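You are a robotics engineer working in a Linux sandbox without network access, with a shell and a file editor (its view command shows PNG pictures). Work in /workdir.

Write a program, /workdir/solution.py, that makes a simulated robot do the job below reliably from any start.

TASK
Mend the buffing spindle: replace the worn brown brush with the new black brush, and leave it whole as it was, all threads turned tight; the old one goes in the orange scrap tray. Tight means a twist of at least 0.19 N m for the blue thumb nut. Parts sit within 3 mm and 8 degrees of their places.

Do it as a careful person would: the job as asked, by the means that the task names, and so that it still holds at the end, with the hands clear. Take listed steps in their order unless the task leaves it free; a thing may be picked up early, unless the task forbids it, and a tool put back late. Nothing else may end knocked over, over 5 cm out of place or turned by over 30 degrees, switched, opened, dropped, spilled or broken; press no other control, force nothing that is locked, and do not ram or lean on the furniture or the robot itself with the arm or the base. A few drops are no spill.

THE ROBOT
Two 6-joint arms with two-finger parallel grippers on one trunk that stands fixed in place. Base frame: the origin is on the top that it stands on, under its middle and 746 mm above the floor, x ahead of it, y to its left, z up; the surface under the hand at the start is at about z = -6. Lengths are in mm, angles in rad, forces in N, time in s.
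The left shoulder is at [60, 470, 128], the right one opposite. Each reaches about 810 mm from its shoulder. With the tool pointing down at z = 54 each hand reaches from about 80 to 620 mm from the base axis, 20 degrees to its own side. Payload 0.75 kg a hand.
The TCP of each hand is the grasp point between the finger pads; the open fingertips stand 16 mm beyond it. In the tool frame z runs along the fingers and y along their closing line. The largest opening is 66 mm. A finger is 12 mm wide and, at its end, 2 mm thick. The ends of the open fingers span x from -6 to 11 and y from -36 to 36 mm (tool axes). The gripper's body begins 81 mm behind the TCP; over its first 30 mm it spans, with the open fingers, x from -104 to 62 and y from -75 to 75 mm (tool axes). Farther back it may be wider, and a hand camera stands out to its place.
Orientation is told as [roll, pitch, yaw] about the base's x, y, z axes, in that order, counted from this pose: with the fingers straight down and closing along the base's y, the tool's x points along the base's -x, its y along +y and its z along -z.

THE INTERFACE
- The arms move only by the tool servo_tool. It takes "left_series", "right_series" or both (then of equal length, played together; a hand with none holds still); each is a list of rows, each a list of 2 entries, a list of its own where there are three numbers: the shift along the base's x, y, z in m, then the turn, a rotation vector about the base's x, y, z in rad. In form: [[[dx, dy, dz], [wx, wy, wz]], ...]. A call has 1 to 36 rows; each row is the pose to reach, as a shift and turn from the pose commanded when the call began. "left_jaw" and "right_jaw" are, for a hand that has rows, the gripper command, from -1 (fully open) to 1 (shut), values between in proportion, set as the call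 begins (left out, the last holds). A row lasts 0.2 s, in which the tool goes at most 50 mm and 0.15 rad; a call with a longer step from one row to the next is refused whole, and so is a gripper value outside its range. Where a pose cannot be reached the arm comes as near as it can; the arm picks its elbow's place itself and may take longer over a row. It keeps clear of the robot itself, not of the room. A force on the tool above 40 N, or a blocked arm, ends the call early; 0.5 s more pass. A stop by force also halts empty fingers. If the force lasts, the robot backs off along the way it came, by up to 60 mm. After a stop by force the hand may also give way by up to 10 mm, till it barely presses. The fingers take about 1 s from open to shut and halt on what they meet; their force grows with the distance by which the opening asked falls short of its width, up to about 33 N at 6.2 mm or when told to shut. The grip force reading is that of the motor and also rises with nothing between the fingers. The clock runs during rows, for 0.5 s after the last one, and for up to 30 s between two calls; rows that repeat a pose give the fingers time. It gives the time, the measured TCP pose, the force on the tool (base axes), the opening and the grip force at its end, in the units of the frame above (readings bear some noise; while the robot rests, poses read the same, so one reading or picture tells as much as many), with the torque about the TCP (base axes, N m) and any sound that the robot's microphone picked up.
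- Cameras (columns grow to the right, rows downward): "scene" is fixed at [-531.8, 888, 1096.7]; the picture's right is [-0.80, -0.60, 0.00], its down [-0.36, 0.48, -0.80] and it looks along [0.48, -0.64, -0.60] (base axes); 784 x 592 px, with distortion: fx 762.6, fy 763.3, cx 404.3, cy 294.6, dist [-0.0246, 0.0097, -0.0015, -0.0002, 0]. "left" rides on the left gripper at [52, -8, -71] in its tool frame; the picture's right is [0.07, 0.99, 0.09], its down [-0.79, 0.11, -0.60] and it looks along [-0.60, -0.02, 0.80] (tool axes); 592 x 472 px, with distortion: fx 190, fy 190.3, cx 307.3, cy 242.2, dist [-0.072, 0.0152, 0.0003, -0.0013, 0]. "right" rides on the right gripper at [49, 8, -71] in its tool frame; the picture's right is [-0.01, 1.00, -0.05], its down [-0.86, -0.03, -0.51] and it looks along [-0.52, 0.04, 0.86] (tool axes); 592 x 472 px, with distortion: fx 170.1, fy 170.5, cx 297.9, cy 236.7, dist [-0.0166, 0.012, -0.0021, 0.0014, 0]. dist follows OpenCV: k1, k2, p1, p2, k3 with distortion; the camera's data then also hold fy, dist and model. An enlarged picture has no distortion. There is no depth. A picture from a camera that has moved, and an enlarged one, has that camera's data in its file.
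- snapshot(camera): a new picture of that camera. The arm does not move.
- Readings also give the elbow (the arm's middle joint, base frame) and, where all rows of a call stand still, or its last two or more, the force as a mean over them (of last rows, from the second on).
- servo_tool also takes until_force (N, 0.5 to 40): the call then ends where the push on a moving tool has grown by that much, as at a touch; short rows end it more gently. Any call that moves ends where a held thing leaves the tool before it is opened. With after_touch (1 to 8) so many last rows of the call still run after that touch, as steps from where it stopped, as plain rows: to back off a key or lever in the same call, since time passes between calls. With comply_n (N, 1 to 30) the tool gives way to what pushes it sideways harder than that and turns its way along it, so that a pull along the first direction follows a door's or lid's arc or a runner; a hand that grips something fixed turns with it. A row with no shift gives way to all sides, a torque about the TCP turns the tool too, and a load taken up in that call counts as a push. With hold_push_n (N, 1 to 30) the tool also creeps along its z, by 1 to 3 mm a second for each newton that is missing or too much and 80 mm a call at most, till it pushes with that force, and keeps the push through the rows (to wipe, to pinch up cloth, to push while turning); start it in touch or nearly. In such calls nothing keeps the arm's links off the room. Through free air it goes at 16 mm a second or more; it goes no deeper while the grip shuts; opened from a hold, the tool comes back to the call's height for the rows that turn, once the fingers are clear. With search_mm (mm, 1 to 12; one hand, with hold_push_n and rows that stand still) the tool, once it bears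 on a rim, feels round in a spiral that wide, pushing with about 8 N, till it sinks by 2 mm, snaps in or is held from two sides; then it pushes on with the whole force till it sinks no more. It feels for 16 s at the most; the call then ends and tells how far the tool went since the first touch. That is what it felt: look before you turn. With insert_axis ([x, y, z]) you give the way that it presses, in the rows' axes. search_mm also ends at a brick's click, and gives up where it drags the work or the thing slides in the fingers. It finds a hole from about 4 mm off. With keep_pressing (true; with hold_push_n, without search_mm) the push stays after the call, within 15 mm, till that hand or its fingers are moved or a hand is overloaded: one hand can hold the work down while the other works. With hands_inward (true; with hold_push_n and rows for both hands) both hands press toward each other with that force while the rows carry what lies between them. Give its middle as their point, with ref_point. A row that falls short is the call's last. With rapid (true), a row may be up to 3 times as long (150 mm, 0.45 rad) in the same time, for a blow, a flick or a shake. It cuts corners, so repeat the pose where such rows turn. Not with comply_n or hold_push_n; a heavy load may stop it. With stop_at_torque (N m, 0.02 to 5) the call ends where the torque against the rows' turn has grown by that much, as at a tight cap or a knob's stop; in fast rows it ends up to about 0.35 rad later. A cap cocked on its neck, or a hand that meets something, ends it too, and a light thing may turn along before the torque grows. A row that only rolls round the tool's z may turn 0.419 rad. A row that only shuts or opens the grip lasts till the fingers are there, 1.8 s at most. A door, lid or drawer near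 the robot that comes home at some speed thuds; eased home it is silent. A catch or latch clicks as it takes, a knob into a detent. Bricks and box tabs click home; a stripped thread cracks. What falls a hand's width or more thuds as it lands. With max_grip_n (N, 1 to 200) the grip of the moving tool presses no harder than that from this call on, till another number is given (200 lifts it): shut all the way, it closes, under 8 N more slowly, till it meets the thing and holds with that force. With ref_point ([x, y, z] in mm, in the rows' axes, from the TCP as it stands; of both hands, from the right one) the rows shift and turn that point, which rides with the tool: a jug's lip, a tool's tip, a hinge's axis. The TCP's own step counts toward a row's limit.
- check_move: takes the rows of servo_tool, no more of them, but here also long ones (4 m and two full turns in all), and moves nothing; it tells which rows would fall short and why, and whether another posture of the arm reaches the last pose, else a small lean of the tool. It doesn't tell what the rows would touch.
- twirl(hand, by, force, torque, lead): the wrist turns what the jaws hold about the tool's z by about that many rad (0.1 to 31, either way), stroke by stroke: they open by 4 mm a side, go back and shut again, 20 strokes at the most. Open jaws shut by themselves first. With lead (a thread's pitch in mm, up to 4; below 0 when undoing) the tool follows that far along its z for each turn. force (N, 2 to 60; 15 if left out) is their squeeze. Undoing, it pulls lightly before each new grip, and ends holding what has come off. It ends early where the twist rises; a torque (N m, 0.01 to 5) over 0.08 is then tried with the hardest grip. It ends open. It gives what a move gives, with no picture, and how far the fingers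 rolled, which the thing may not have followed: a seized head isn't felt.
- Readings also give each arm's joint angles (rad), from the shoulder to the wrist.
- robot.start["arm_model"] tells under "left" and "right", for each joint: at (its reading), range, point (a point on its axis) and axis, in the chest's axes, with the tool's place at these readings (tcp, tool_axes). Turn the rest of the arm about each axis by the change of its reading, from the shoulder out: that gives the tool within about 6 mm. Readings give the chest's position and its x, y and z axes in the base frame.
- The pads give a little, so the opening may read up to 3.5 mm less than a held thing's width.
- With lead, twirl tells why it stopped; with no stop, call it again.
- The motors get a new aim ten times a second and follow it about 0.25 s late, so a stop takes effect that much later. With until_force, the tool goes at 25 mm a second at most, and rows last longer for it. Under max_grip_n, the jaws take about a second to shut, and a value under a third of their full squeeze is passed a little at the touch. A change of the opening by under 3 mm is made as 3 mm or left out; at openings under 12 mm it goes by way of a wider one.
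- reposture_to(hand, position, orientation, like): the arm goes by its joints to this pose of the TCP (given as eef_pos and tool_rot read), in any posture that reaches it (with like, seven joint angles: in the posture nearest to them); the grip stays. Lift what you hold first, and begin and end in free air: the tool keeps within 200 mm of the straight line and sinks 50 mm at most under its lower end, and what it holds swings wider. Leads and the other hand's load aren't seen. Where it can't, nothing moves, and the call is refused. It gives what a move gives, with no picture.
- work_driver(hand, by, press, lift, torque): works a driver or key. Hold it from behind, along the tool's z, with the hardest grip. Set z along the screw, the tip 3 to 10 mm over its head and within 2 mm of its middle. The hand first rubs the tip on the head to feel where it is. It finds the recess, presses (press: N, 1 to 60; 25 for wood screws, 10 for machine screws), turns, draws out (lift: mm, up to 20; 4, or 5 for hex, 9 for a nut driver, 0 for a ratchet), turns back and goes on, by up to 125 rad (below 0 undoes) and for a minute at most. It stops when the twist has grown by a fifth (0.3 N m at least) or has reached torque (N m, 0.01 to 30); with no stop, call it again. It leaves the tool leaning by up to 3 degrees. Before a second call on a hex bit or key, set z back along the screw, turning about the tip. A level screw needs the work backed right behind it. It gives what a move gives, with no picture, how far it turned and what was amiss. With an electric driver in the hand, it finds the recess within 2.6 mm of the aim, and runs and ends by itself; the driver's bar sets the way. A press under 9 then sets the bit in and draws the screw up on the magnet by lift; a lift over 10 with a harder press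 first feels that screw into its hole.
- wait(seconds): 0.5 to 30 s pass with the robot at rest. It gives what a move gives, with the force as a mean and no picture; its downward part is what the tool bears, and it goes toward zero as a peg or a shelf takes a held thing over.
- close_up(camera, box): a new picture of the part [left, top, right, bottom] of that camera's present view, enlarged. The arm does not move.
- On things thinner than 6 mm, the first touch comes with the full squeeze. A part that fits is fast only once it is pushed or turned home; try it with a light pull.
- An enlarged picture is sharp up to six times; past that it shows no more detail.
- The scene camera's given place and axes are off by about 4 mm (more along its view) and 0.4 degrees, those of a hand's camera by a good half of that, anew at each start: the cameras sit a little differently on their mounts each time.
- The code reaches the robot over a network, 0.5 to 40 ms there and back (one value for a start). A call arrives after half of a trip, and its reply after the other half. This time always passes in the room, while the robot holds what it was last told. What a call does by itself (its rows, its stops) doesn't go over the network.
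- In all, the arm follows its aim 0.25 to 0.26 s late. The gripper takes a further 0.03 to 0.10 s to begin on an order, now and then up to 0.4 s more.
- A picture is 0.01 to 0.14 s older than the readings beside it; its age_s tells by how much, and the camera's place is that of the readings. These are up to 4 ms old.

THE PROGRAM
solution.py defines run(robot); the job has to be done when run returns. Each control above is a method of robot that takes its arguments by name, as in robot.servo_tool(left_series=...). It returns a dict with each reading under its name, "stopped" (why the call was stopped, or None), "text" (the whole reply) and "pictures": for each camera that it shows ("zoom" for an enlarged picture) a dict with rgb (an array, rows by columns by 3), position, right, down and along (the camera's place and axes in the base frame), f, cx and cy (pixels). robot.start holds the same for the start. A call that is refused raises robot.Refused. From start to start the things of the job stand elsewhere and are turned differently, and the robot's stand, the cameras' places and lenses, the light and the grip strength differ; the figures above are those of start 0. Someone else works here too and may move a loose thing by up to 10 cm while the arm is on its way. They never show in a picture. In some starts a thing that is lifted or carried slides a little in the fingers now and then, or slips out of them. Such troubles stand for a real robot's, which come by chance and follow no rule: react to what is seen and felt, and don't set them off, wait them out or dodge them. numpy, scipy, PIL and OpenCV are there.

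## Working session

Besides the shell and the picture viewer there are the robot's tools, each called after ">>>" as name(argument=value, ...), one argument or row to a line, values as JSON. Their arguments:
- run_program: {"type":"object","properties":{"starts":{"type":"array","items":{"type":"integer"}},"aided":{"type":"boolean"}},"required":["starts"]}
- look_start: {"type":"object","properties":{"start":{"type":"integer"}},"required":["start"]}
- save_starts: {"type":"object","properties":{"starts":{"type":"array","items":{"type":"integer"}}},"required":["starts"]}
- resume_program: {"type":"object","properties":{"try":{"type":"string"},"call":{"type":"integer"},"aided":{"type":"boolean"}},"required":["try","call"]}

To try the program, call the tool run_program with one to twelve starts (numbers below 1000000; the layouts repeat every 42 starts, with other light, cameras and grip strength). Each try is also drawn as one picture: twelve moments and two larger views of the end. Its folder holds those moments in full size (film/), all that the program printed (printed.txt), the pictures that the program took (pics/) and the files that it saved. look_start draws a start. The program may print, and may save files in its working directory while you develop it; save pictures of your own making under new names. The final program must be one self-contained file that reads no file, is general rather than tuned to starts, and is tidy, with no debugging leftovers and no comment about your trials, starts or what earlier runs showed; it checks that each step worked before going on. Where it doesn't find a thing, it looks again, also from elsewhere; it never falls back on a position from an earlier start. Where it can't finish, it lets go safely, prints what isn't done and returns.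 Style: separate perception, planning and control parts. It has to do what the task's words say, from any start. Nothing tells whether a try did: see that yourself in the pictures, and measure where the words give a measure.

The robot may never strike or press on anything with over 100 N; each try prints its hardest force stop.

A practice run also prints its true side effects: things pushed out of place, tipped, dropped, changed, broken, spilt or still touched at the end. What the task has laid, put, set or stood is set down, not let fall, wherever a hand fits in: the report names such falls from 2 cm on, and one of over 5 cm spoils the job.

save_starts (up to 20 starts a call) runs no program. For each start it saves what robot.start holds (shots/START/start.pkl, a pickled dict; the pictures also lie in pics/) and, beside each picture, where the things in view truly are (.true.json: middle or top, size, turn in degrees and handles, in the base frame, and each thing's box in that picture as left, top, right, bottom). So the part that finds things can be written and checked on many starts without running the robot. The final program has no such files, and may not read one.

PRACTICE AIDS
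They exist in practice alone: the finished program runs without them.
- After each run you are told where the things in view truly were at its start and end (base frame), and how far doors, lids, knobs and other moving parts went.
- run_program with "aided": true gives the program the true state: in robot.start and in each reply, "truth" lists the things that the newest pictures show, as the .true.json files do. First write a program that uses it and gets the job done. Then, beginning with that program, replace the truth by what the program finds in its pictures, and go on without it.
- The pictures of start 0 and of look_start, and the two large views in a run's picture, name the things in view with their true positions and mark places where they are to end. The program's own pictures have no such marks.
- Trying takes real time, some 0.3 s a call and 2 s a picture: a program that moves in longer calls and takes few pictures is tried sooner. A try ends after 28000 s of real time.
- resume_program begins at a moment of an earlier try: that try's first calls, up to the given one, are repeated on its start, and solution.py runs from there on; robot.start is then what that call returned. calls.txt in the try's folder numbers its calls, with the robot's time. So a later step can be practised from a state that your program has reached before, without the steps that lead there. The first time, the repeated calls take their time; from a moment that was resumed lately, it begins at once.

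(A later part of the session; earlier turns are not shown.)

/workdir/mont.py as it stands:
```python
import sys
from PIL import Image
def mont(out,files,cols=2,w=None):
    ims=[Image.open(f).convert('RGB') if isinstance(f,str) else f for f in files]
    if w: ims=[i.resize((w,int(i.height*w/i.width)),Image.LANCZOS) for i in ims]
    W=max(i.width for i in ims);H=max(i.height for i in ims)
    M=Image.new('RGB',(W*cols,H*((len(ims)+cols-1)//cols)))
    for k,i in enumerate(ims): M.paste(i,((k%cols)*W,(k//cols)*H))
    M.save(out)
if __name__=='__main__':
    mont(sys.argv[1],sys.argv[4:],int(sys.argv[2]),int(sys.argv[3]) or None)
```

```bash
cd /workdir && ls && wc -l src/* dev.py solution.py && cat src/a_geometry.py src/b_views.py
```

```text
__pycache__
build.sh
ctl.py
dev.py
kin.py
lg.sh
main.py
mont.py
old
pics
runs
shots
solution.py
src
start0
t2.py
t3.py
t4.py
t5.py
t_cal.py
tl.py
v
  112 src/a_geometry.py
  156 src/b_views.py
   97 src/c_rims.py
   23 src/e_planning.py
  118 src/f_control.py
   57 dev.py
   43 solution.py
  606 total
"""Mend the buffing spindle: swap the worn brush for the new one and tighten the thumb nut.

Lengths are in mm and angles in rad. Poses are 4x4 matrices in the base frame.
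The file has five parts: geometry, perception, planning, control and the job itself.
"""
from dataclasses import dataclass

import cv2
import numpy as np
from scipy import ndimage
from scipy.optimize import least_squares
from scipy.sparse import coo_matrix
from scipy.sparse.csgraph import connected_components
from scipy.spatial.transform import Rotation

# ======================================================================================
# Geometry
# ======================================================================================

UP = np.array([0.0, 0.0, 1.0])
TOOL_DOWN = np.diag([-1.0, 1.0, -1.0])
JOINTS = [0, 1, 3, 4, 5, 6]  # the readings' third angle belongs to no joint
ROLL = np.eye(6)[5]
FINGERTIP = 16.0  # beyond the TCP
FULL_OPENING = 66.0
norm = np.linalg.norm


def turn(vector):
    return cv2.Rodrigues(np.asarray(vector, float))[0]


def turn_vector(rotation):
    return Rotation.from_matrix(rotation).as_rotvec()


def swing(source, target):
    """The shortest rotation that takes one unit vector to another."""
    axis = np.cross(source, target)
    return turn(axis * np.arctan2(norm(axis), source @ target) / max(norm(axis), 1e-9))


def frame(position, rotation=np.eye(3)):
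    left, _, right = np.linalg.svd(rotation)
    pose = np.eye(4)
    pose[:3, :3], pose[:3, 3] = left @ right, position
    return pose


def shifted(pose, shift):
    return frame(pose[:3, 3] + shift, pose[:3, :3])


def relative(pose, other):
    return np.linalg.solve(pose, other)


def apply(pose, points):
    return np.asarray(points) @ pose[:3, :3].T + pose[:3, 3]


def tilt(pose):
    """The angle between a pose's z axis and the vertical."""
    return np.arcsin(min(1.0, norm(pose[:2, 2])))


def camera_pose(picture):
    return frame(picture["position"], np.array([picture[key] for key in ("right", "down", "along")]).T)


class Chain:
    """One arm's kinematics, with the errors of its encoders and of its camera's mount."""

    def __init__(self, start, hand):
        model, chest = start["arm_model"][hand], np.array(start["chest position"])
        self.rest = np.array(model["at"])[JOINTS]
        self.limits = np.array(model["range"])[JOINTS]
        self.points = np.array(model["point"])[JOINTS] + chest
        self.axes = np.array(model["axis"])[JOINTS]
        self.axes /= norm(self.axes, axis=1, keepdims=True)
        self.shoulder = self.points[1]
        self.rest_tool = frame(model["tcp"] + chest, np.array(model["tool_axes"]).T)
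        self.read_mount = relative(self.rest_tool, camera_pose(start["pictures"][hand]))
        self.mount = self.read_mount
        self.offsets = np.zeros(6)  # true angles less read angles

    def solve(self, angles):
        """The tool's pose, and each joint's axis and a point on it."""
        rotation, origin, axes, points = np.eye(3), np.zeros(3), [], []
        for axis, point, angle in zip(self.axes, self.points, angles - self.rest):
            axes.append(rotation @ axis)
            points.append(rotation @ point + origin)
            rotation = rotation @ turn(axis * angle)
            origin = points[-1] - rotation @ point
        return frame(origin, rotation) @ self.rest_tool, np.array(axes), np.array(points)

    def forward(self, angles):
        return self.solve(angles)[0]

    def inverse(self, pose, seed):
        """The angles near the seed that bring the tool to a pose, or as near as it comes."""
        angles, lever = np.array(seed, float), 200.0
        for _ in range(40):
            tool, axes, points = self.solve(angles)
            error = np.r_[pose[:3, 3] - tool[:3, 3], lever * turn_vector(pose[:3, :3] @ tool[:3, :3].T)]
            if norm(error) < 0.005:
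                break
            jacobian = np.c_[np.cross(axes, tool[:3, 3] - points), lever * axes].T
            step = np.linalg.solve(jacobian.T @ jacobian + 25 * np.eye(6), jacobian.T @ error)
            angles += step * min(1.0, 0.5 / norm(step))
            angles[2] = max(angles[2], self.limits[2, 0])
        return angles


# ======================================================================================
# Perception
# ======================================================================================


class View:
    """A hand camera's picture. Its pose follows from the arm's angles and present calibration."""

    def __init__(self, picture, chain, seed):
        self.rgb, self.chain = np.ascontiguousarray(picture["rgb"], np.uint8), chain
        self.matrix = np.array([[picture["f"], 0, picture["cx"] - 0.5],
                                [0, picture.get("fy", picture["f"]), picture["cy"] - 0.5], [0, 0, 1]])
        self.distortion = np.array(picture.get("dist", np.zeros(5)), float)
        self.angles = chain.inverse(camera_pose(picture) @ np.linalg.inv(chain.read_mount), seed)

    @property
    def tool(self):
        return self.chain.forward(self.angles + self.chain.offsets)

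    @property
    def camera(self):
        return self.tool @ self.chain.mount

    def normalised(self, pixels):
        pixels = np.asarray(pixels, float).reshape(-1, 1, 2)
        return cv2.undistortPoints(pixels, self.matrix, self.distortion).reshape(-1, 2)

    def rays(self, pixels):
        """The camera's place and the directions through the pixels."""
        camera, flat = self.camera, self.normalised(pixels)
        directions = np.c_[flat, np.ones(len(flat))] @ camera[:3, :3].T
        return camera[:3, 3], directions / norm(directions, axis=1, keepdims=True)

    def on_level(self, pixels, height):
        origin, directions = self.rays(pixels)
        return origin + directions * ((height - origin[2]) / np.minimum(directions[:, 2:], -1e-3))

    def project(self, points):
        """The pixels of points; far outside the picture for those that the lens can't see."""
        local = apply(np.linalg.inv(self.camera), points)
        x, y = np.moveaxis(np.clip(local[..., :2] / np.maximum(local[..., 2:], 1.0), -9, 9), -1, 0)
        k1, k2, p1, p2, k3 = self.distortion
        r2 = x * x + y * y
        radial = np.where(r2 < 6, 1 + r2 * (k1 + r2 * (k2 + r2 * k3)), 3.0)
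        bent = np.stack([x * radial + 2 * p1 * x * y + p2 * (r2 + 2 * x * x),
                         y * radial + 2 * p2 * x * y + p1 * (r2 + 2 * y * y)], -1)
        return bent * np.diag(self.matrix)[:2] + self.matrix[:2, 2]

    def inside(self, pixels, margin=2):
        return np.all((pixels >= margin) & (pixels < np.array(self.rgb.shape[1::-1]) - 1 - margin), -1)


def meeting_point(origins, directions):
    """The point nearest to a bundle of rays."""
    across = np.eye(3) - directions[:, :, None] * directions[:, None, :]
    return np.linalg.lstsq(across.sum(0), np.einsum("nij,nj->i", across, origins), rcond=None)[0]


def match_pair(first, second):
    """Index pairs of the features of two pictures that agree with one rigid motion."""
    (flat_a, words_a), (flat_b, words_b) = first, second
    likeness = words_a @ words_b.T
    b, a = likeness.argmax(1), np.arange(len(words_a))
    second_best, best = np.sqrt(np.maximum(0, 2 - 2 * np.sort(likeness, 1)[:, -2:])).T
    moved = norm(flat_a - flat_b[b], axis=1) > 0.015  # the fingers ride with the camera
    keep = (likeness.argmax(0)[b] == a) & (best < 0.72 * second_best) & moved
    a, b = a[keep], b[keep]
    if len(a) >= 15:
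        agree = cv2.findEssentialMat(flat_a[a], flat_b[b], np.eye(3), cv2.RANSAC, 0.999, 0.005)[1]
        if agree is not None and np.count_nonzero(agree) >= 12:
            return np.c_[a, b][agree.ravel() > 0]
    return np.zeros((0, 2), int)


def track_features(views):
    """Points seen in three or more views: their rough places, and each sighting's view, point and image."""
    sift, features = cv2.SIFT_create(1200, contrastThreshold=0.02, enable_precise_upscale=True), []
    for view in views:
        keys, words = sift.detectAndCompute(cv2.cvtColor(view.rgb, cv2.COLOR_RGB2GRAY), None)
        features.append((view.normalised([key.pt for key in keys]), np.sqrt(words / words.sum(1, keepdims=True))))
    counts = [len(flat) for flat, _ in features]
    firsts = np.cumsum([0] + counts)
    links = np.vstack([match_pair(features[i], features[j]) + firsts[[i, j]]
                       for i in range(len(views)) for j in range(i)])
    labels = connected_components(coo_matrix((np.ones(len(links)), links.T), (firsts[-1],) * 2), False)[1]
    owner, flat = np.repeat(np.arange(len(views)), counts), np.vstack([flat for flat, _ in features])
    cameras, places, sightings = np.array([view.camera for view in views]), [], []
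    for label in np.flatnonzero(np.bincount(labels) >= 3):
        track = np.flatnonzero(labels == label)
        track = track[np.bincount(owner[track])[owner[track]] == 1]
        seen_from = cameras[owner[track]]
        if len(track) < 3 or np.ptp(seen_from[:, :3, 3], axis=0).max() < 50:
            continue
        rays = np.einsum("nij,nj->ni", seen_from[:, :3, :3], np.c_[flat[track], np.ones(len(track))])
        place = meeting_point(seen_from[:, :3, 3], rays / norm(rays, axis=1, keepdims=True))
        if np.sum((place - seen_from[:, :3, 3]) * seen_from[:, :3, 2], 1).min() > 60:
            sightings += [(index, len(places)) for index in track]
            places.append(place)
    index, point = np.array(sightings, int).reshape(-1, 2).T
    return np.array(places), owner[index], point, flat[index]


def calibrate(chains, views):
    """Fit encoder offsets and camera mounts so that all views agree (a bundle adjustment).

    Gives, for each chain, how uncertain the tilt of its tool remains.
    """
    places, seen_in, point, flat = track_features(views)
    if len(places) < 20:
        return np.ones(len(chains))
    spread = np.array(([0.02, 0.02, 0.02, 0.05, 0.05, 0.05] + [3.0] * 3 + [0.005] * 3) * len(chains)
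                      + [0.001] * 6 * len(views))  # offsets and mount of each arm, then each view's encoder noise
    columns = np.array([np.r_[12 * chains.index(view.chain) + np.arange(12), 12 * len(chains) + 6 * i + np.arange(6)]
                        for i, view in enumerate(views)])
    errors, pixel = np.zeros(len(spread)), 1 / 200
    for step in range(24):
        cameras, motions = [], []
        for view, (offsets, mount, noise) in zip(views, errors[columns].reshape(-1, 3, 6)):
            view.chain.offsets = offsets
            view.chain.mount = view.chain.read_mount @ frame(mount[:3], turn(mount[3:]))
            tool, axes, points = view.chain.solve(view.angles + offsets + noise)
            cameras.append(tool @ view.chain.mount)
            by_joints = np.c_[np.cross(axes, cameras[-1][:3, 3] - points), axes].T
            motions.append(np.c_[by_joints, np.kron(np.eye(2), cameras[-1][:3, :3]), by_joints])
        cameras, motions = np.array(cameras)[seen_in], np.array(motions)[seen_in]
        towards = places[point] - cameras[:, :3, 3]
        local = np.einsum("nji,nj->ni", cameras[:, :3, :3], towards)
        depth = np.maximum(local[:, 2:], 20)
        misses = (local[:, :2] / depth - flat) / pixel
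        weight = 6 / (1 + np.sum(misses ** 2, 1) / max(0.5, 20 * 0.7 ** step) ** 2)[:, None, None]
        lens = np.concatenate([np.tile(np.eye(2), (len(flat), 1, 1)), -(local[:, :2] / depth)[:, :, None]], 2)
        by_place = lens @ cameras[:, :3, :3].transpose(0, 2, 1) / (depth[:, :, None] * pixel)
        by_error = np.concatenate([-by_place, np.cross(by_place, towards[:, None])], 2) @ motions
        error_rows, place_rows = (weight * by_error).transpose(0, 2, 1), (weight * by_place).transpose(0, 2, 1)

        # The normal equations, with the points eliminated.
        hessian, gradient = np.diag(spread ** -2.0), errors / spread ** 2
        mixed, place_gradient = np.zeros((len(places), len(errors), 3)), np.zeros((len(places), 3, 1))
        place_hessian = np.tile(np.eye(3) * 1e-4, (len(places), 1, 1))
        for i, column in enumerate(columns):
            own = seen_in == i
            hessian[np.ix_(column, column)] += (error_rows[own] @ by_error[own]).sum(0)
            gradient[column] += np.einsum("nij,nj->i", error_rows[own], misses[own])
            mixed[np.ix_(point[own], column)] += error_rows[own] @ by_place[own]
            place_hessian[point[own]] += place_rows[own] @ by_place[own]
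            place_gradient[point[own]] += place_rows[own] @ misses[own, :, None]
        place_inverse = np.linalg.inv(place_hessian)
        reduced = mixed @ place_inverse
        covariance = np.linalg.inv(hessian - np.tensordot(reduced, mixed, ((0, 2), (0, 2))))
        change = covariance @ ((reduced @ place_gradient).sum(0)[:, 0] - gradient)
        errors += change
        places -= np.clip((place_inverse @ (place_gradient + (change @ mixed)[:, :, None]))[:, :, 0], -100, 100)
    calibrate.dbg=(errors,covariance,np.bincount(seen_in[norm(misses,axis=1)<1],minlength=len(views)))
    return norm(np.sqrt(np.diag(covariance))[:12 * len(chains)].reshape(-1, 12)[:, 3:5], axis=1)
```

```bash
cd /workdir && cat src/c_rims.py src/e_planning.py src/f_control.py
```

```text
@dataclass(frozen=True)
class Shape:
    """A turned part at nominal size. Its pose is that of the middle of its top face, with z up."""

    steps: tuple  # radius, and depths of top and bottom, of each cylinder
    rims: tuple  # radius and depth of each circular edge to look for


NUT = Shape(((16.6, 0, 11), (10, 11, 16)), ((16.6, 0), (4.0, 0), (16.6, 11)))
HUB = Shape(((22, 0, 43),), ((22, 0), (7.3, 0), (22, 13)))
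FLANGE = Shape(((14.25, 0, 9.5), (21, 9.5, 13)), ((14.25, 0), (5.75, 0), (21, 9.5)))


def sample(image, pixels):
    pixels = pixels.astype(np.float32)
    return cv2.remap(image, pixels[..., 0], pixels[..., 1], cv2.INTER_LINEAR)


def visible_rims(view, shape, size, pose):
    """Points on a part's edges that it doesn't hide itself, and their outward directions, in its own frame."""
    points = []
    for radius, depth in shape.rims:
        angles = np.linspace(0, 2 * np.pi, int(24 + 3 * radius), endpoint=False)
        points.append(np.c_[radius * np.cos(angles), radius * np.sin(angles), np.full(len(angles), -depth)])
    points = np.vstack(points) * size
    sight = relative(pose, view.camera)[:3, 3] - points
    slope, seen = sight[:, :2] / np.maximum(sight[:, 2:], 1e-3), np.ones(len(points), bool)
    nearest = -np.sum(points[:, :2] * slope, 1) / (np.sum(slope ** 2, 1) + 1e-9)
    for radius, top, bottom in np.array(shape.steps) * size:
        rise = np.clip(nearest, np.maximum(-bottom - points[:, 2], 1.0), -top - points[:, 2])
        seen &= (rise < 0.9) | (norm(points[:, :2] + slope * rise[:, None], axis=1) > radius + 0.1)
    outward = points[seen] * [1, 1, 0]
    return points[seen], outward / norm(outward, axis=1, keepdims=True)


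def gradients(view, blur):
    smooth = cv2.GaussianBlur(np.sqrt(view.rgb.astype(np.float32) + 10), (0, 0), blur)
    return [cv2.Sobel(smooth, cv2.CV_32F, *order) * (blur / 8) for order in ((1, 0), (0, 1))]


def search_rims(view, shape, size, guess, reach):
    """Slide a part sideways from a guess to where its edges best run along those in the picture."""
    pixels_per_mm = view.matrix[0, 0] / relative(view.camera, guess)[2, 3]
    step = max(0.7, reach / 40)
    gx, gy = gradients(view, max(1.0, 0.3 * pixels_per_mm))
    field = np.dstack([(gx * gx - gy * gy).sum(2), 2 * (gx * gy).sum(2)]) / ((gx * gx + gy * gy).sum(2, keepdims=True) + 0.1)
    field = cv2.GaussianBlur(field, (0, 0), max(0.5, 0.5 * step * pixels_per_mm))
    points, outward = visible_rims(view, shape, size, guess)
    along = view.project(apply(guess, points + 0.1 * np.cross(UP, outward))) - view.project(apply(guess, points))
    doubled = 2 * np.arctan2(along[:, 0], -along[:, 1])
    shifts = np.mgrid[-reach:reach + step:step, -reach:reach + step:step, :1].reshape(3, -1).T
    found = sample(field, view.project(apply(guess, points + shifts[:, None])))
    scores = np.mean(found[..., 0] * np.cos(doubled) + found[..., 1] * np.sin(doubled), 1)
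    return guess @ frame(shifts[scores.argmax()]), scores.max()


def fit_rims(view, shape, size, guess, reach=8.0, lean=0.01):
    """A part's pose from its edges in one view, and the share of the edges that were found.

    The part may lie within reach of the guess, and lean from it by about so many rad.
    """
    start, _ = search_rims(view, shape, size, guess, reach)
    pixels_per_mm = view.matrix[0, 0] / relative(view.camera, start)[2, 3]
    gx, gy = gradients(view, max(1.0, 0.2 * pixels_per_mm))
    posed = lambda change: start @ frame(change[:3], turn([*change[3:], 0]))
    change = np.zeros(5)
    for window in (2.5, 2.0, 1.5, 1.2, 0.9, 0.9):
        pose, steps = posed(change), np.linspace(-1, 1, 41)
        points, outward = visible_rims(view, shape, size, pose)
        pixels = view.project(apply(pose, points[:, None] + window * steps[:, None] * outward[:, None]))
        across = pixels[:, -1] - pixels[:, 0]
        nx, ny = (across / (norm(across, axis=1, keepdims=True) + 1e-9)).T[:, :, None, None]
        ex, ey = sample(gx, pixels), sample(gy, pixels)
        strength = norm(ex * nx + ey * ny, axis=2) - 0.5 * norm(ey * nx - ex * ny, axis=2)
        strength[strength < ndimage.maximum_filter1d(strength, 3, axis=1, mode="constant", cval=np.inf)] = 0
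        best = np.argmax(strength * np.exp(-steps ** 2), 1)
        edges = pixels[np.arange(len(points)), best]
        used = (strength.max(1) > 0.12) & view.inside(edges)
        if used.sum() < 20:
            return pose, 0.0
        origin, rays = view.rays(edges[used])

        def misses(change):
            pose = posed(change)
            eye, sight = apply(np.linalg.inv(pose), origin), rays @ pose[:3, :3]
            hits = eye[:2] + sight[:, :2] * (points[used, 2:] - eye[2]) / sight[:, 2:]
            return norm(hits, axis=1) - norm(points[used, :2], axis=1)

        def cost(change):
            miss = misses(change) / (0.3 * window)
            return np.r_[np.sign(miss) * np.sqrt(np.log1p(miss ** 2)), 3 * change[3:] / lean, change[2] / 5]

        change = least_squares(cost, change, x_scale=[1, 1, 1, 0.05, 0.05], max_nfev=12).x
    fit_rims.dbg=(edges[used],misses(change),points[used])
    return posed(change), np.sum(np.abs(misses(change)) < 0.5) / len(points)


# ======================================================================================
# Planning
# ======================================================================================

# Poses of the left hand (x, y, z, heading, lean, spin) that show the bench and the leaflet from many sides.
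SURVEY = [(310, 130, 270, 0.1, 0.0, 0.0), (200, 40, 260, 0.0, 0.0, 0.1), (290, 60, 230, -0.2, 0.5, 0.0),
          (290, 40, 270, -0.2, 0.7, 1.4), (300, 110, 280, -0.4, 0.7, -1.5), (190, 150, 220, -0.4, 0.5, -0.7),
          (190, 210, 310, -0.4, 0.0, 0.0), (200, 320, 220, -0.7, 0.3, 0.0), (300, 250, 300, -0.7, 0.7, 1.5),
          (310, 280, 230, -0.8, 0.6, -1.0), (320, 310, 280, -0.6, -0.1, 0.0)]
RESTING = (220, 330, 290, -0.5, 0.0, 0.0)


def side_pose(side, x, y, z, heading, lean, spin):
    """A pose given for the left hand, mirrored if it is for the right."""
    return frame([x, side * y, z], Rotation.from_euler("ZYZ", [side * heading, -lean, side * spin]).as_matrix() @ TOOL_DOWN)


def upright(chain, position, spin=0.0):
    """The tool straight down, its camera towards the shoulder and then turned anticlockwise by spin."""
    away = position - chain.shoulder
    return frame(position, turn(UP * (np.arctan2(away[1], away[0]) + spin)) @ TOOL_DOWN)


# ======================================================================================
# Control
# ======================================================================================


class Trouble(Exception):
    """A step didn't work."""


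class Arm:
    """Moves one arm in calibrated coordinates and keeps track of what it has been told."""

    FRICTION = np.array([0.0, 0.010, 0.0, 0.0, 0.0, 0.0])  # the shoulder trails its aim by this much
    SHIVER = np.array([1, 0, -1, 0])  # small rolls of the wrist free the other joints

    def __init__(self, robot, hand, start=None):
        self.robot, self.hand, self.chain = robot, hand, Chain(start or robot.start, hand)
        self.side = np.sign(self.chain.shoulder[1])
        self.lens = View((start or robot.start)["pictures"][hand], self.chain, self.chain.rest)
        rest = self.chain.rest_tool
        self.aim = self.chain.inverse(frame(rest[:3, 3], swing(rest[:3, 2], -UP) @ rest[:3, :3]), self.chain.rest)
        self.trail = np.zeros(6)
        self.read(robot.start)

    def read(self, reply):
        get = lambda name: np.array(reply[f"{self.hand}_{name}"])
        pose = frame(get("eef_pos"), Rotation.from_euler("xyz", get("tool_rot")).as_matrix() @ TOOL_DOWN)
        self.reading = self.chain.inverse(pose, get("joint angles")[JOINTS])
        self.width, self.force, self.moment = float(get("width")), get("wrist_force"), get("moment")
        self.stopped = reply.get("stopped")
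        self.reply = reply

    @property
    def angles(self):
        return self.reading + self.chain.offsets

    @property
    def tool(self):
        return self.chain.forward(self.angles)

    def play(self, aims, width=None, **options):
        """Send joint aims as rows. Gives False if the robot stopped them."""
        if width is not None:
            options[f"{self.hand}_jaw"] = float(np.clip(1 - 2 * width / FULL_OPENING, -1, 1))
        for first in range(0, len(aims), 36):
            batch, origin = aims[first:first + 36], self.chain.forward(self.aim)
            rows = [[((pose[:3, 3] - origin[:3, 3]) / 1000).tolist(),
                     turn_vector(pose[:3, :3] @ origin[:3, :3].T).tolist()] for pose in map(self.chain.forward, batch)]
            reply = self.robot.servo_tool(**{f"{self.hand}_series": rows}, **options)
            self.read(reply)
            self.aim = np.array(batch[-1])
            if "now the measured" in reply["text"] or "out of reach" in reply["text"]:
                self.aim, self.trail = self.reading.copy(), np.zeros(6)
            if self.stopped:
                return False
        return True

    def follow(self, path, shiver=0.0, **options):
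        """Go through true joint angles, leading them by what the joints trail."""
        offset, last, aims = self.aim - self.trail - self.angles, self.angles, []
        for row, angles in enumerate(path, -len(path)):
            self.trail = np.clip(self.trail + (angles - last) * self.FRICTION / 0.003, -self.FRICTION, self.FRICTION)
            aims.append(angles + self.trail + offset + ROLL * shiver * self.SHIVER[row % 4])
            last = angles
        done = self.play(aims, **options)
        if done:
            self.trail = np.clip(self.aim - offset - self.angles, -self.FRICTION, self.FRICTION)
        return done

    def line(self, goal, step):
        """Joint angles along the straight way to a pose."""
        start = self.tool
        shift, rotation = goal[:3, 3] - start[:3, 3], turn_vector(goal[:3, :3] @ start[:3, :3].T)
        path, count = [self.angles], int(max(norm(shift) / step, norm(rotation) / 0.08)) + 1
        for share in np.arange(1, count + 1) / count:
            pose = frame(start[:3, 3] + share * shift, turn(share * rotation) @ start[:3, :3])
            path.append(self.chain.inverse(pose, path[-1]))
        return path[1:]

    def move(self, goal, step=25.0, linger=2, **options):
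        path = self.line(goal, step)
        return self.follow(path + path[-1:] * linger, **options)

    def settle(self, goal, step=15.0, tolerance=0.6, tries=6):
        """Go to a pose in free air and correct until the readings agree with it."""
        for _ in range(tries):
            if not self.move(goal, step, linger=7, shiver=0.06):
                return False
            miss = self.tool[:3, 3] - goal[:3, 3]
            self.log.append(miss.round(1))
            if norm(miss * [1, 1, 0.35]) < tolerance and norm(self.tool[:3, 2] - goal[:3, 2]) < 0.008:
                break
        return True
    log=[]

    def roll(self, angle, step=0.4, **options):
        """Turn the last joint alone to an angle."""
        change = angle - self.aim[5]
        count = int(abs(change) / step) + 1
        return self.play([self.aim + ROLL * change * (row + 1) / count for row in range(count)], **options)

    def set_jaws(self, width, **options):
        return self.play([self.aim] * 2, width, **options)

    def look(self):
        return View(self.robot.snapshot(camera=self.hand)["pictures"][self.hand], self.chain, self.reading)

    def look_at(self, point, radius):
        """An enlarged picture of what lies within a radius of a point."""
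        self.lens.angles = self.reading
        size = np.array(self.lens.rgb.shape[1::-1])
        pixels = self.lens.project(point + radius * np.vstack([np.eye(3), -np.eye(3)]) @ self.lens.camera[:3, :3].T)
        extent = size * np.clip(np.max(np.ptp(pixels, axis=0) / size), 1 / 6, 0.99)
        corner = np.clip((pixels.min(0) + pixels.max(0) - extent) / 2, 0, size - 1 - extent)
        reply = self.robot.close_up(camera=self.hand, box=np.r_[corner, corner + extent].astype(int).tolist())
        return View(reply["pictures"]["zoom"], self.chain, self.reading)
```

```bash
cd /workdir && cat dev.py solution.py build.sh lg.sh tl.py mont.py; ls runs/018_start8 runs/018_start8/* | head -100
```

```text
import sys; sys.path.insert(0,'/workdir')
import main,pickle,os,time
from main import *
np.set_printoptions(precision=1,suppress=True,linewidth=200)
def TR(r): return {t['name']:t for t in r.get('truth',[])}
def tr(a,names=('nut','spindle')): return [(t['name'][-6:],t['centre'],t['yaw'],t['tilt']) for t in a.reply.get('truth',[]) if any(n in t['name'] for n in names)]
def show(a,tag,names=()):
    T=a.tool;r=a.reply
    print(tag,r['clock'],T[:3,3],'tilt',np.degrees(T[:2,2]),'q6 %.2f'%a.reading[5],'lag',((a.reading-a.aim)*1000).round().astype(int),'F',a.force,'Mz',a.moment[2],'w',a.width,r[a.hand+'_grasp_force'],r.get('stopped') or '',*[l for l in r['text'].split('\n') if not l.startswith(('left_','right_','clock','chest','left joints','right joints','stop'))],*tr(a,names))
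from PIL import Image
from mont import mont
def draw(v,shape,size,pose,txt=''):
    im=v.rgb.copy()
    for u in v.project(apply(pose,visible_rims(v,shape,size,pose)[0])): cv2.circle(im,tuple(np.round(u*16).astype(int).tolist()),24,(255,0,0),-1,cv2.LINE_AA,4)
    cv2.putText(im,txt,(5,30),0,0.9,(255,0,255),2)
    return Image.fromarray(im)
class Counted:
    """Robot proxy that counts calls and is left out of pickles."""
    def __init__(s,r,n=0): s.__dict__.update(r=r,n=n)
    def __getattr__(s,k):
        if k.startswith('__') or 'r' not in s.__dict__: raise AttributeError(k)
        f=getattr(s.r,k)
        if k in('start','Refused'): return f
        def g(**a): s.n+=1;return f(**a)
        return g
    def __getstate__(s): return dict(n=s.n)
def save(name,rb,obj):
    pickle.dump((rb,obj),open(f'{name}.pkl','wb'));print('CHECKPOINT',name,'call',rb.n)
def load(robot,path):
    rb,obj=pickle.load(open(f'/workdir/runs/{path}.pkl','rb'));rb.__dict__['r']=robot;return rb,obj
def quiet(): sys.stdout=open('out.txt','w',buffering=1)
cnt=[0]
def pic(im,name):
    im.save(f'z{cnt[0]:02d}_{name}.jpg',quality=90);cnt[0]+=1
def setup(robot):
    rb=Counted(robot)
    arms=[Arm(rb,h) for h in('left','right')];views=[]
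    arms[1].move(side_pose(-1,*RESTING))
    for a in arms:
        for p in SURVEY:
            a.move(side_pose(a.side,*p),35,linger=3);views.append(a.look())
        a.move(side_pose(a.side,*RESTING),35);show(a,'rest')
    print(calibrate([a.chain for a in arms],views)*1000)
    e,cov,cnt=calibrate.dbg;k=np.r_[[1000]*6,1,1,1,[1000]*3];print(e[:24].reshape(2,12)*k,cnt)
    return rb,arms,views
def locate3(a,shape,size,p,name,lean=0.01):
    O=[];P=[];V=[]
    for q6 in(-2.1,0,2.1):
        a.roll(q6);v=a.look_at(p,35);pose,q=fit_rims(v,shape,size,frame(p),15,lean);O.append(v.camera[:3,3]);P.append(pose[:3,3]);V.append(v)
    pic(draw(v,shape,size,pose),name)
    O=np.array(O);P=np.array(P);d=norm(P-O,axis=1);c=meeting_point(O,(P-O)/d[:,None])
    print('  ',name,c,'err',c-p,'scale',(norm(c-O,axis=1)/d*100),'miss',norm(np.cross(c-O,(P-O)/d[:,None]),axis=1),q)
    pickle.dump(V,open(f'v_{name}.pkl','wb'))
    return c
def scene(rb,st,c,name,r=90):
    p=st['pictures']['scene'];c=np.array(c)-p['position'];z=c@p['along'];u=p['cx']+p['f']*(c@p['right'])/z;v=p['cy']+p['f']*(c@p['down'])/z;r=r*p['f']/z
    o=rb.close_up(camera='scene',box=[int(u-r),int(v-r),int(u+r),int(v+r)]);pic(Image.fromarray(o['pictures']['zoom']['rgb']),name)
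import sys; sys.path.insert(0,'/workdir')
from dev import *
def run(robot):
    quiet();S=8 if robot.start['left_eef_pos'][2]<200 else 3
    rb,(arms,views,T,size,p,st)=load(robot,f'016_start{S}/cal');a=arms[S==3];top=p.copy()
    a.roll(0);g=upright(a.chain,p+[0,0,3]);a.set_jaws(48);a.settle(g)
    s=a.side
    for i in range(12):
        a.roll(-2.8*s);show(a,'back',('nut',))
        if i>4:
            v=a.look_at(p,30);n,q=fit_rims(v,NUT,size,frame(p+[0,0,5*(i==5)]),5);p=n[:3,3];print('    nut',p,q,'in hand',relative(v.tool,n)[:3,3])
        a.set_jaws(0,max_grip_n=25)
        if not a.roll(2.8*s if i<11 else -1*s): break
        show(a,'turn',('nut',))
        if i<11: a.set_jaws(48)
    pic(draw(v,NUT,size,n),'n')
    t=a.tool;a.move(frame(t[:3,3]+[0,0,30],turn(UP*1.0)@t[:3,:3]),2);show(a,'lift',('nut','spindle'))
    def inhand(shape,z,name):
        v=a.look_at(apply(a.tool,[0,0,z]),30);n,q=fit_rims(v,shape,size,v.tool@frame([0,0,z],TOOL_DOWN),5,0.1);h=relative(v.tool,n);print('   in hand',name,h[:3,3],np.degrees(h[:2,2]),q);pic(draw(v,shape,size,n),name);pickle.dump(v,open(f'h_{name}.pkl','wb'));return h
    h=inhand(NUT,t[2,3]-p[2],'nut');table=top[2]-142*size
    def park(xy,height,name):
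        a.move(upright(a.chain,np.r_[xy,a.tool[2,3]]));z=table+height*size+h[2,3]
        a.move(upright(a.chain,np.r_[xy,z+15]));show(a,'over',(name,));a.move(upright(a.chain,np.r_[xy,z-2]),2);show(a,'down',(name,));a.set_jaws(a.width+12);show(a,'open',(name,))
        a.move(upright(a.chain,np.r_[xy,z+50]),width=66)
    park([190,200*s],16,'nut');locate3(a,NUT,size,np.r_[190,200*s,table+16*size],'pnut');a.roll(0)
    a.move(shifted(a.tool,[0,0,120]));p=top-[0,0,17*size];a.settle(upright(a.chain,p+[0,0,55]),tolerance=3)
    p=locate3(a,FLANGE,size,p,'flange');a.roll(0);scene(rb,st,top,'scene',50)
    save('nutoff',rb,(arms,T,size,top,p,st))
    a.settle(upright(a.chain,p+[0,0,20]),);a.set_jaws(37*size);a.move(upright(a.chain,p+[0,0,16-9.5*size-1]),2,shiver=0.06);show(a,'at',('flange',))
    a.set_jaws(0,max_grip_n=200);show(a,'shut',('flange','spindle'))
    a.move(shifted(a.tool,[0,0,45]),2,shiver=0.06);show(a,'lift',('flange','spindle'))
    h=inhand(FLANGE,7,'flange');park([150,260*s],13,'flange');locate3(a,FLANGE,size,np.r_[150,260*s,table+13*size],'pflange');a.roll(0)
    a.move(shifted(a.tool,[0,0,120]));p=top-[0,0,30*size];a.settle(upright(a.chain,p+[0,0,65]),tolerance=3)
    p=locate3(a,HUB,size,p,'worn');a.roll(0);scene(rb,st,top,'scene',50)
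    save('flangeoff',rb,(arms,T,size,top,p,st))
    a.settle(upright(a.chain,p+[0,0,20]),);a.set_jaws(54*size);a.move(upright(a.chain,p+[0,0,16-12*size]),2,shiver=0.06);show(a,'at',('worn',))
    a.set_jaws(0);show(a,'shut',('worn','spindle'));t=a.tool
    for dz in (30,60,90): a.move(shifted(t,[0,0,dz]),3,shiver=0.06);show(a,'lift',('worn','spindle'))
    h=inhand(HUB,4,'worn');pic(Image.fromarray(a.look().rgb),'held');park([330,130*s],43,'worn');locate3(a,HUB,size,np.r_[330,130*s,table+43*size],'pworn');a.roll(0)
    a.move(shifted(a.tool,[0,0,90]));a.settle(upright(a.chain,top+[0,0,35]),tolerance=3)
    locate3(a,Shape(((15,0,12),),((15,0),(5.75,0))),size,top-[0,0,73*size],'spacer');a.roll(0);pic(Image.fromarray(a.look().rgb),'bare');scene(rb,st,top-[0,0,40],'scene',70)
    locate3(a,Shape(((3,0,12),),((3,0),)),size,top,'tip');a.roll(0)
    save('bare',rb,(arms,T,size,top,p,st))
#!/bin/sh
cd /workdir && cat src/*.py > main.py
#!/bin/sh
cat runs/$1*/out.txt | tr -s ' ' | sed "s/\.0,/,/g; s/\.0\]/]/g" | cut -c1-260
import json,pickle,numpy as np,glob
def truth(s):
    T={}
    for c in ['scene','left','right']:
        for t in json.load(open(f'shots/{s}/pics/000_{c}.true.json'))['things']: T.setdefault(t['name'],t)
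    return T
def start(s): return pickle.load(open(f'shots/{s}/start.pkl','rb'))
import sys
from PIL import Image
def mont(out,files,cols=2,w=None):
    ims=[Image.open(f).convert('RGB') if isinstance(f,str) else f for f in files]
    if w: ims=[i.resize((w,int(i.height*w/i.width)),Image.LANCZOS) for i in ims]
    W=max(i.width for i in ims);H=max(i.height for i in ims)
    M=Image.new('RGB',(W*cols,H*((len(ims)+cols-1)//cols)))
    for k,i in enumerate(ims): M.paste(i,((k%cols)*W,(k//cols)*H))
    M.save(out)
if __name__=='__main__':
    mont(sys.argv[1],sys.argv[4:],int(sys.argv[2]),int(sys.argv[3]) or None)
runs/018_start8/bare.pkl
runs/018_start8/calls.txt
runs/018_start8/film.png
runs/018_start8/flangeoff.pkl
runs/018_start8/h_flange.pkl
runs/018_start8/h_nut.pkl
runs/018_start8/h_worn.pkl
runs/018_start8/nutoff.pkl
runs/018_start8/out.txt
runs/018_start8/printed.txt
runs/018_start8/solution.py
runs/018_start8/v_flange.pkl
runs/018_start8/v_pflange.pkl
runs/018_start8/v_pnut.pkl
runs/018_start8/v_pworn.pkl
runs/018_start8/v_spacer.pkl
runs/018_start8/v_tip.pkl
runs/018_start8/v_worn.pkl
runs/018_start8/z00_n.jpg
runs/018_start8/z01_nut.jpg
runs/018_start8/z02_pnut.jpg
runs/018_start8/z03_flange.jpg
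runs/018_start8/z04_scene.jpg
runs/018_start8/z05_flange.jpg
runs/018_start8/z06_pflange.jpg
runs/018_start8/z07_worn.jpg
runs/018_start8/z08_scene.jpg
runs/018_start8/z09_worn.jpg
runs/018_start8/z10_held.jpg
runs/018_start8/z11_pworn.jpg
runs/018_start8/z12_spacer.jpg
runs/018_start8/z13_bare.jpg
runs/018_start8/z14_scene.jpg
runs/018_start8/z15_tip.jpg

runs/018_start8:
bare.pkl
calls.txt
film
film.png
flangeoff.pkl
h_flange.pkl
h_nut.pkl
h_worn.pkl
nutoff.pkl
out.txt
pics
printed.txt
solution.py
v_flange.pkl
v_pflange.pkl
v_pnut.pkl
v_pworn.pkl
v_spacer.pkl
v_tip.pkl
v_worn.pkl
z00_n.jpg
z01_nut.jpg
z02_pnut.jpg
z03_flange.jpg
z04_scene.jpg
z05_flange.jpg
z06_pflange.jpg
z07_worn.jpg
z08_scene.jpg
z09_worn.jpg
z10_held.jpg
z11_pworn.jpg
z12_spacer.jpg
z13_bare.jpg
z14_scene.jpg
z15_tip.jpg

runs/018_start8/film:
00_123s.png
01_137s.png
02_156s.png
03_175s.png
04_195s.png
05_219s.png
06_246s.png
07_273s.png
08_303s.png
09_337s.png
10_375s.png
11_406s.png

runs/018_start8/pics:
077_zoom.json
077_zoom.png
109_zoom.json
109_zoom.png
115_zoom.json
115_zoom.png
121_zoom.json
121_zoom.png
127_zoom.json
127_zoom.png
132_zoom.json
132_zoom.png
```

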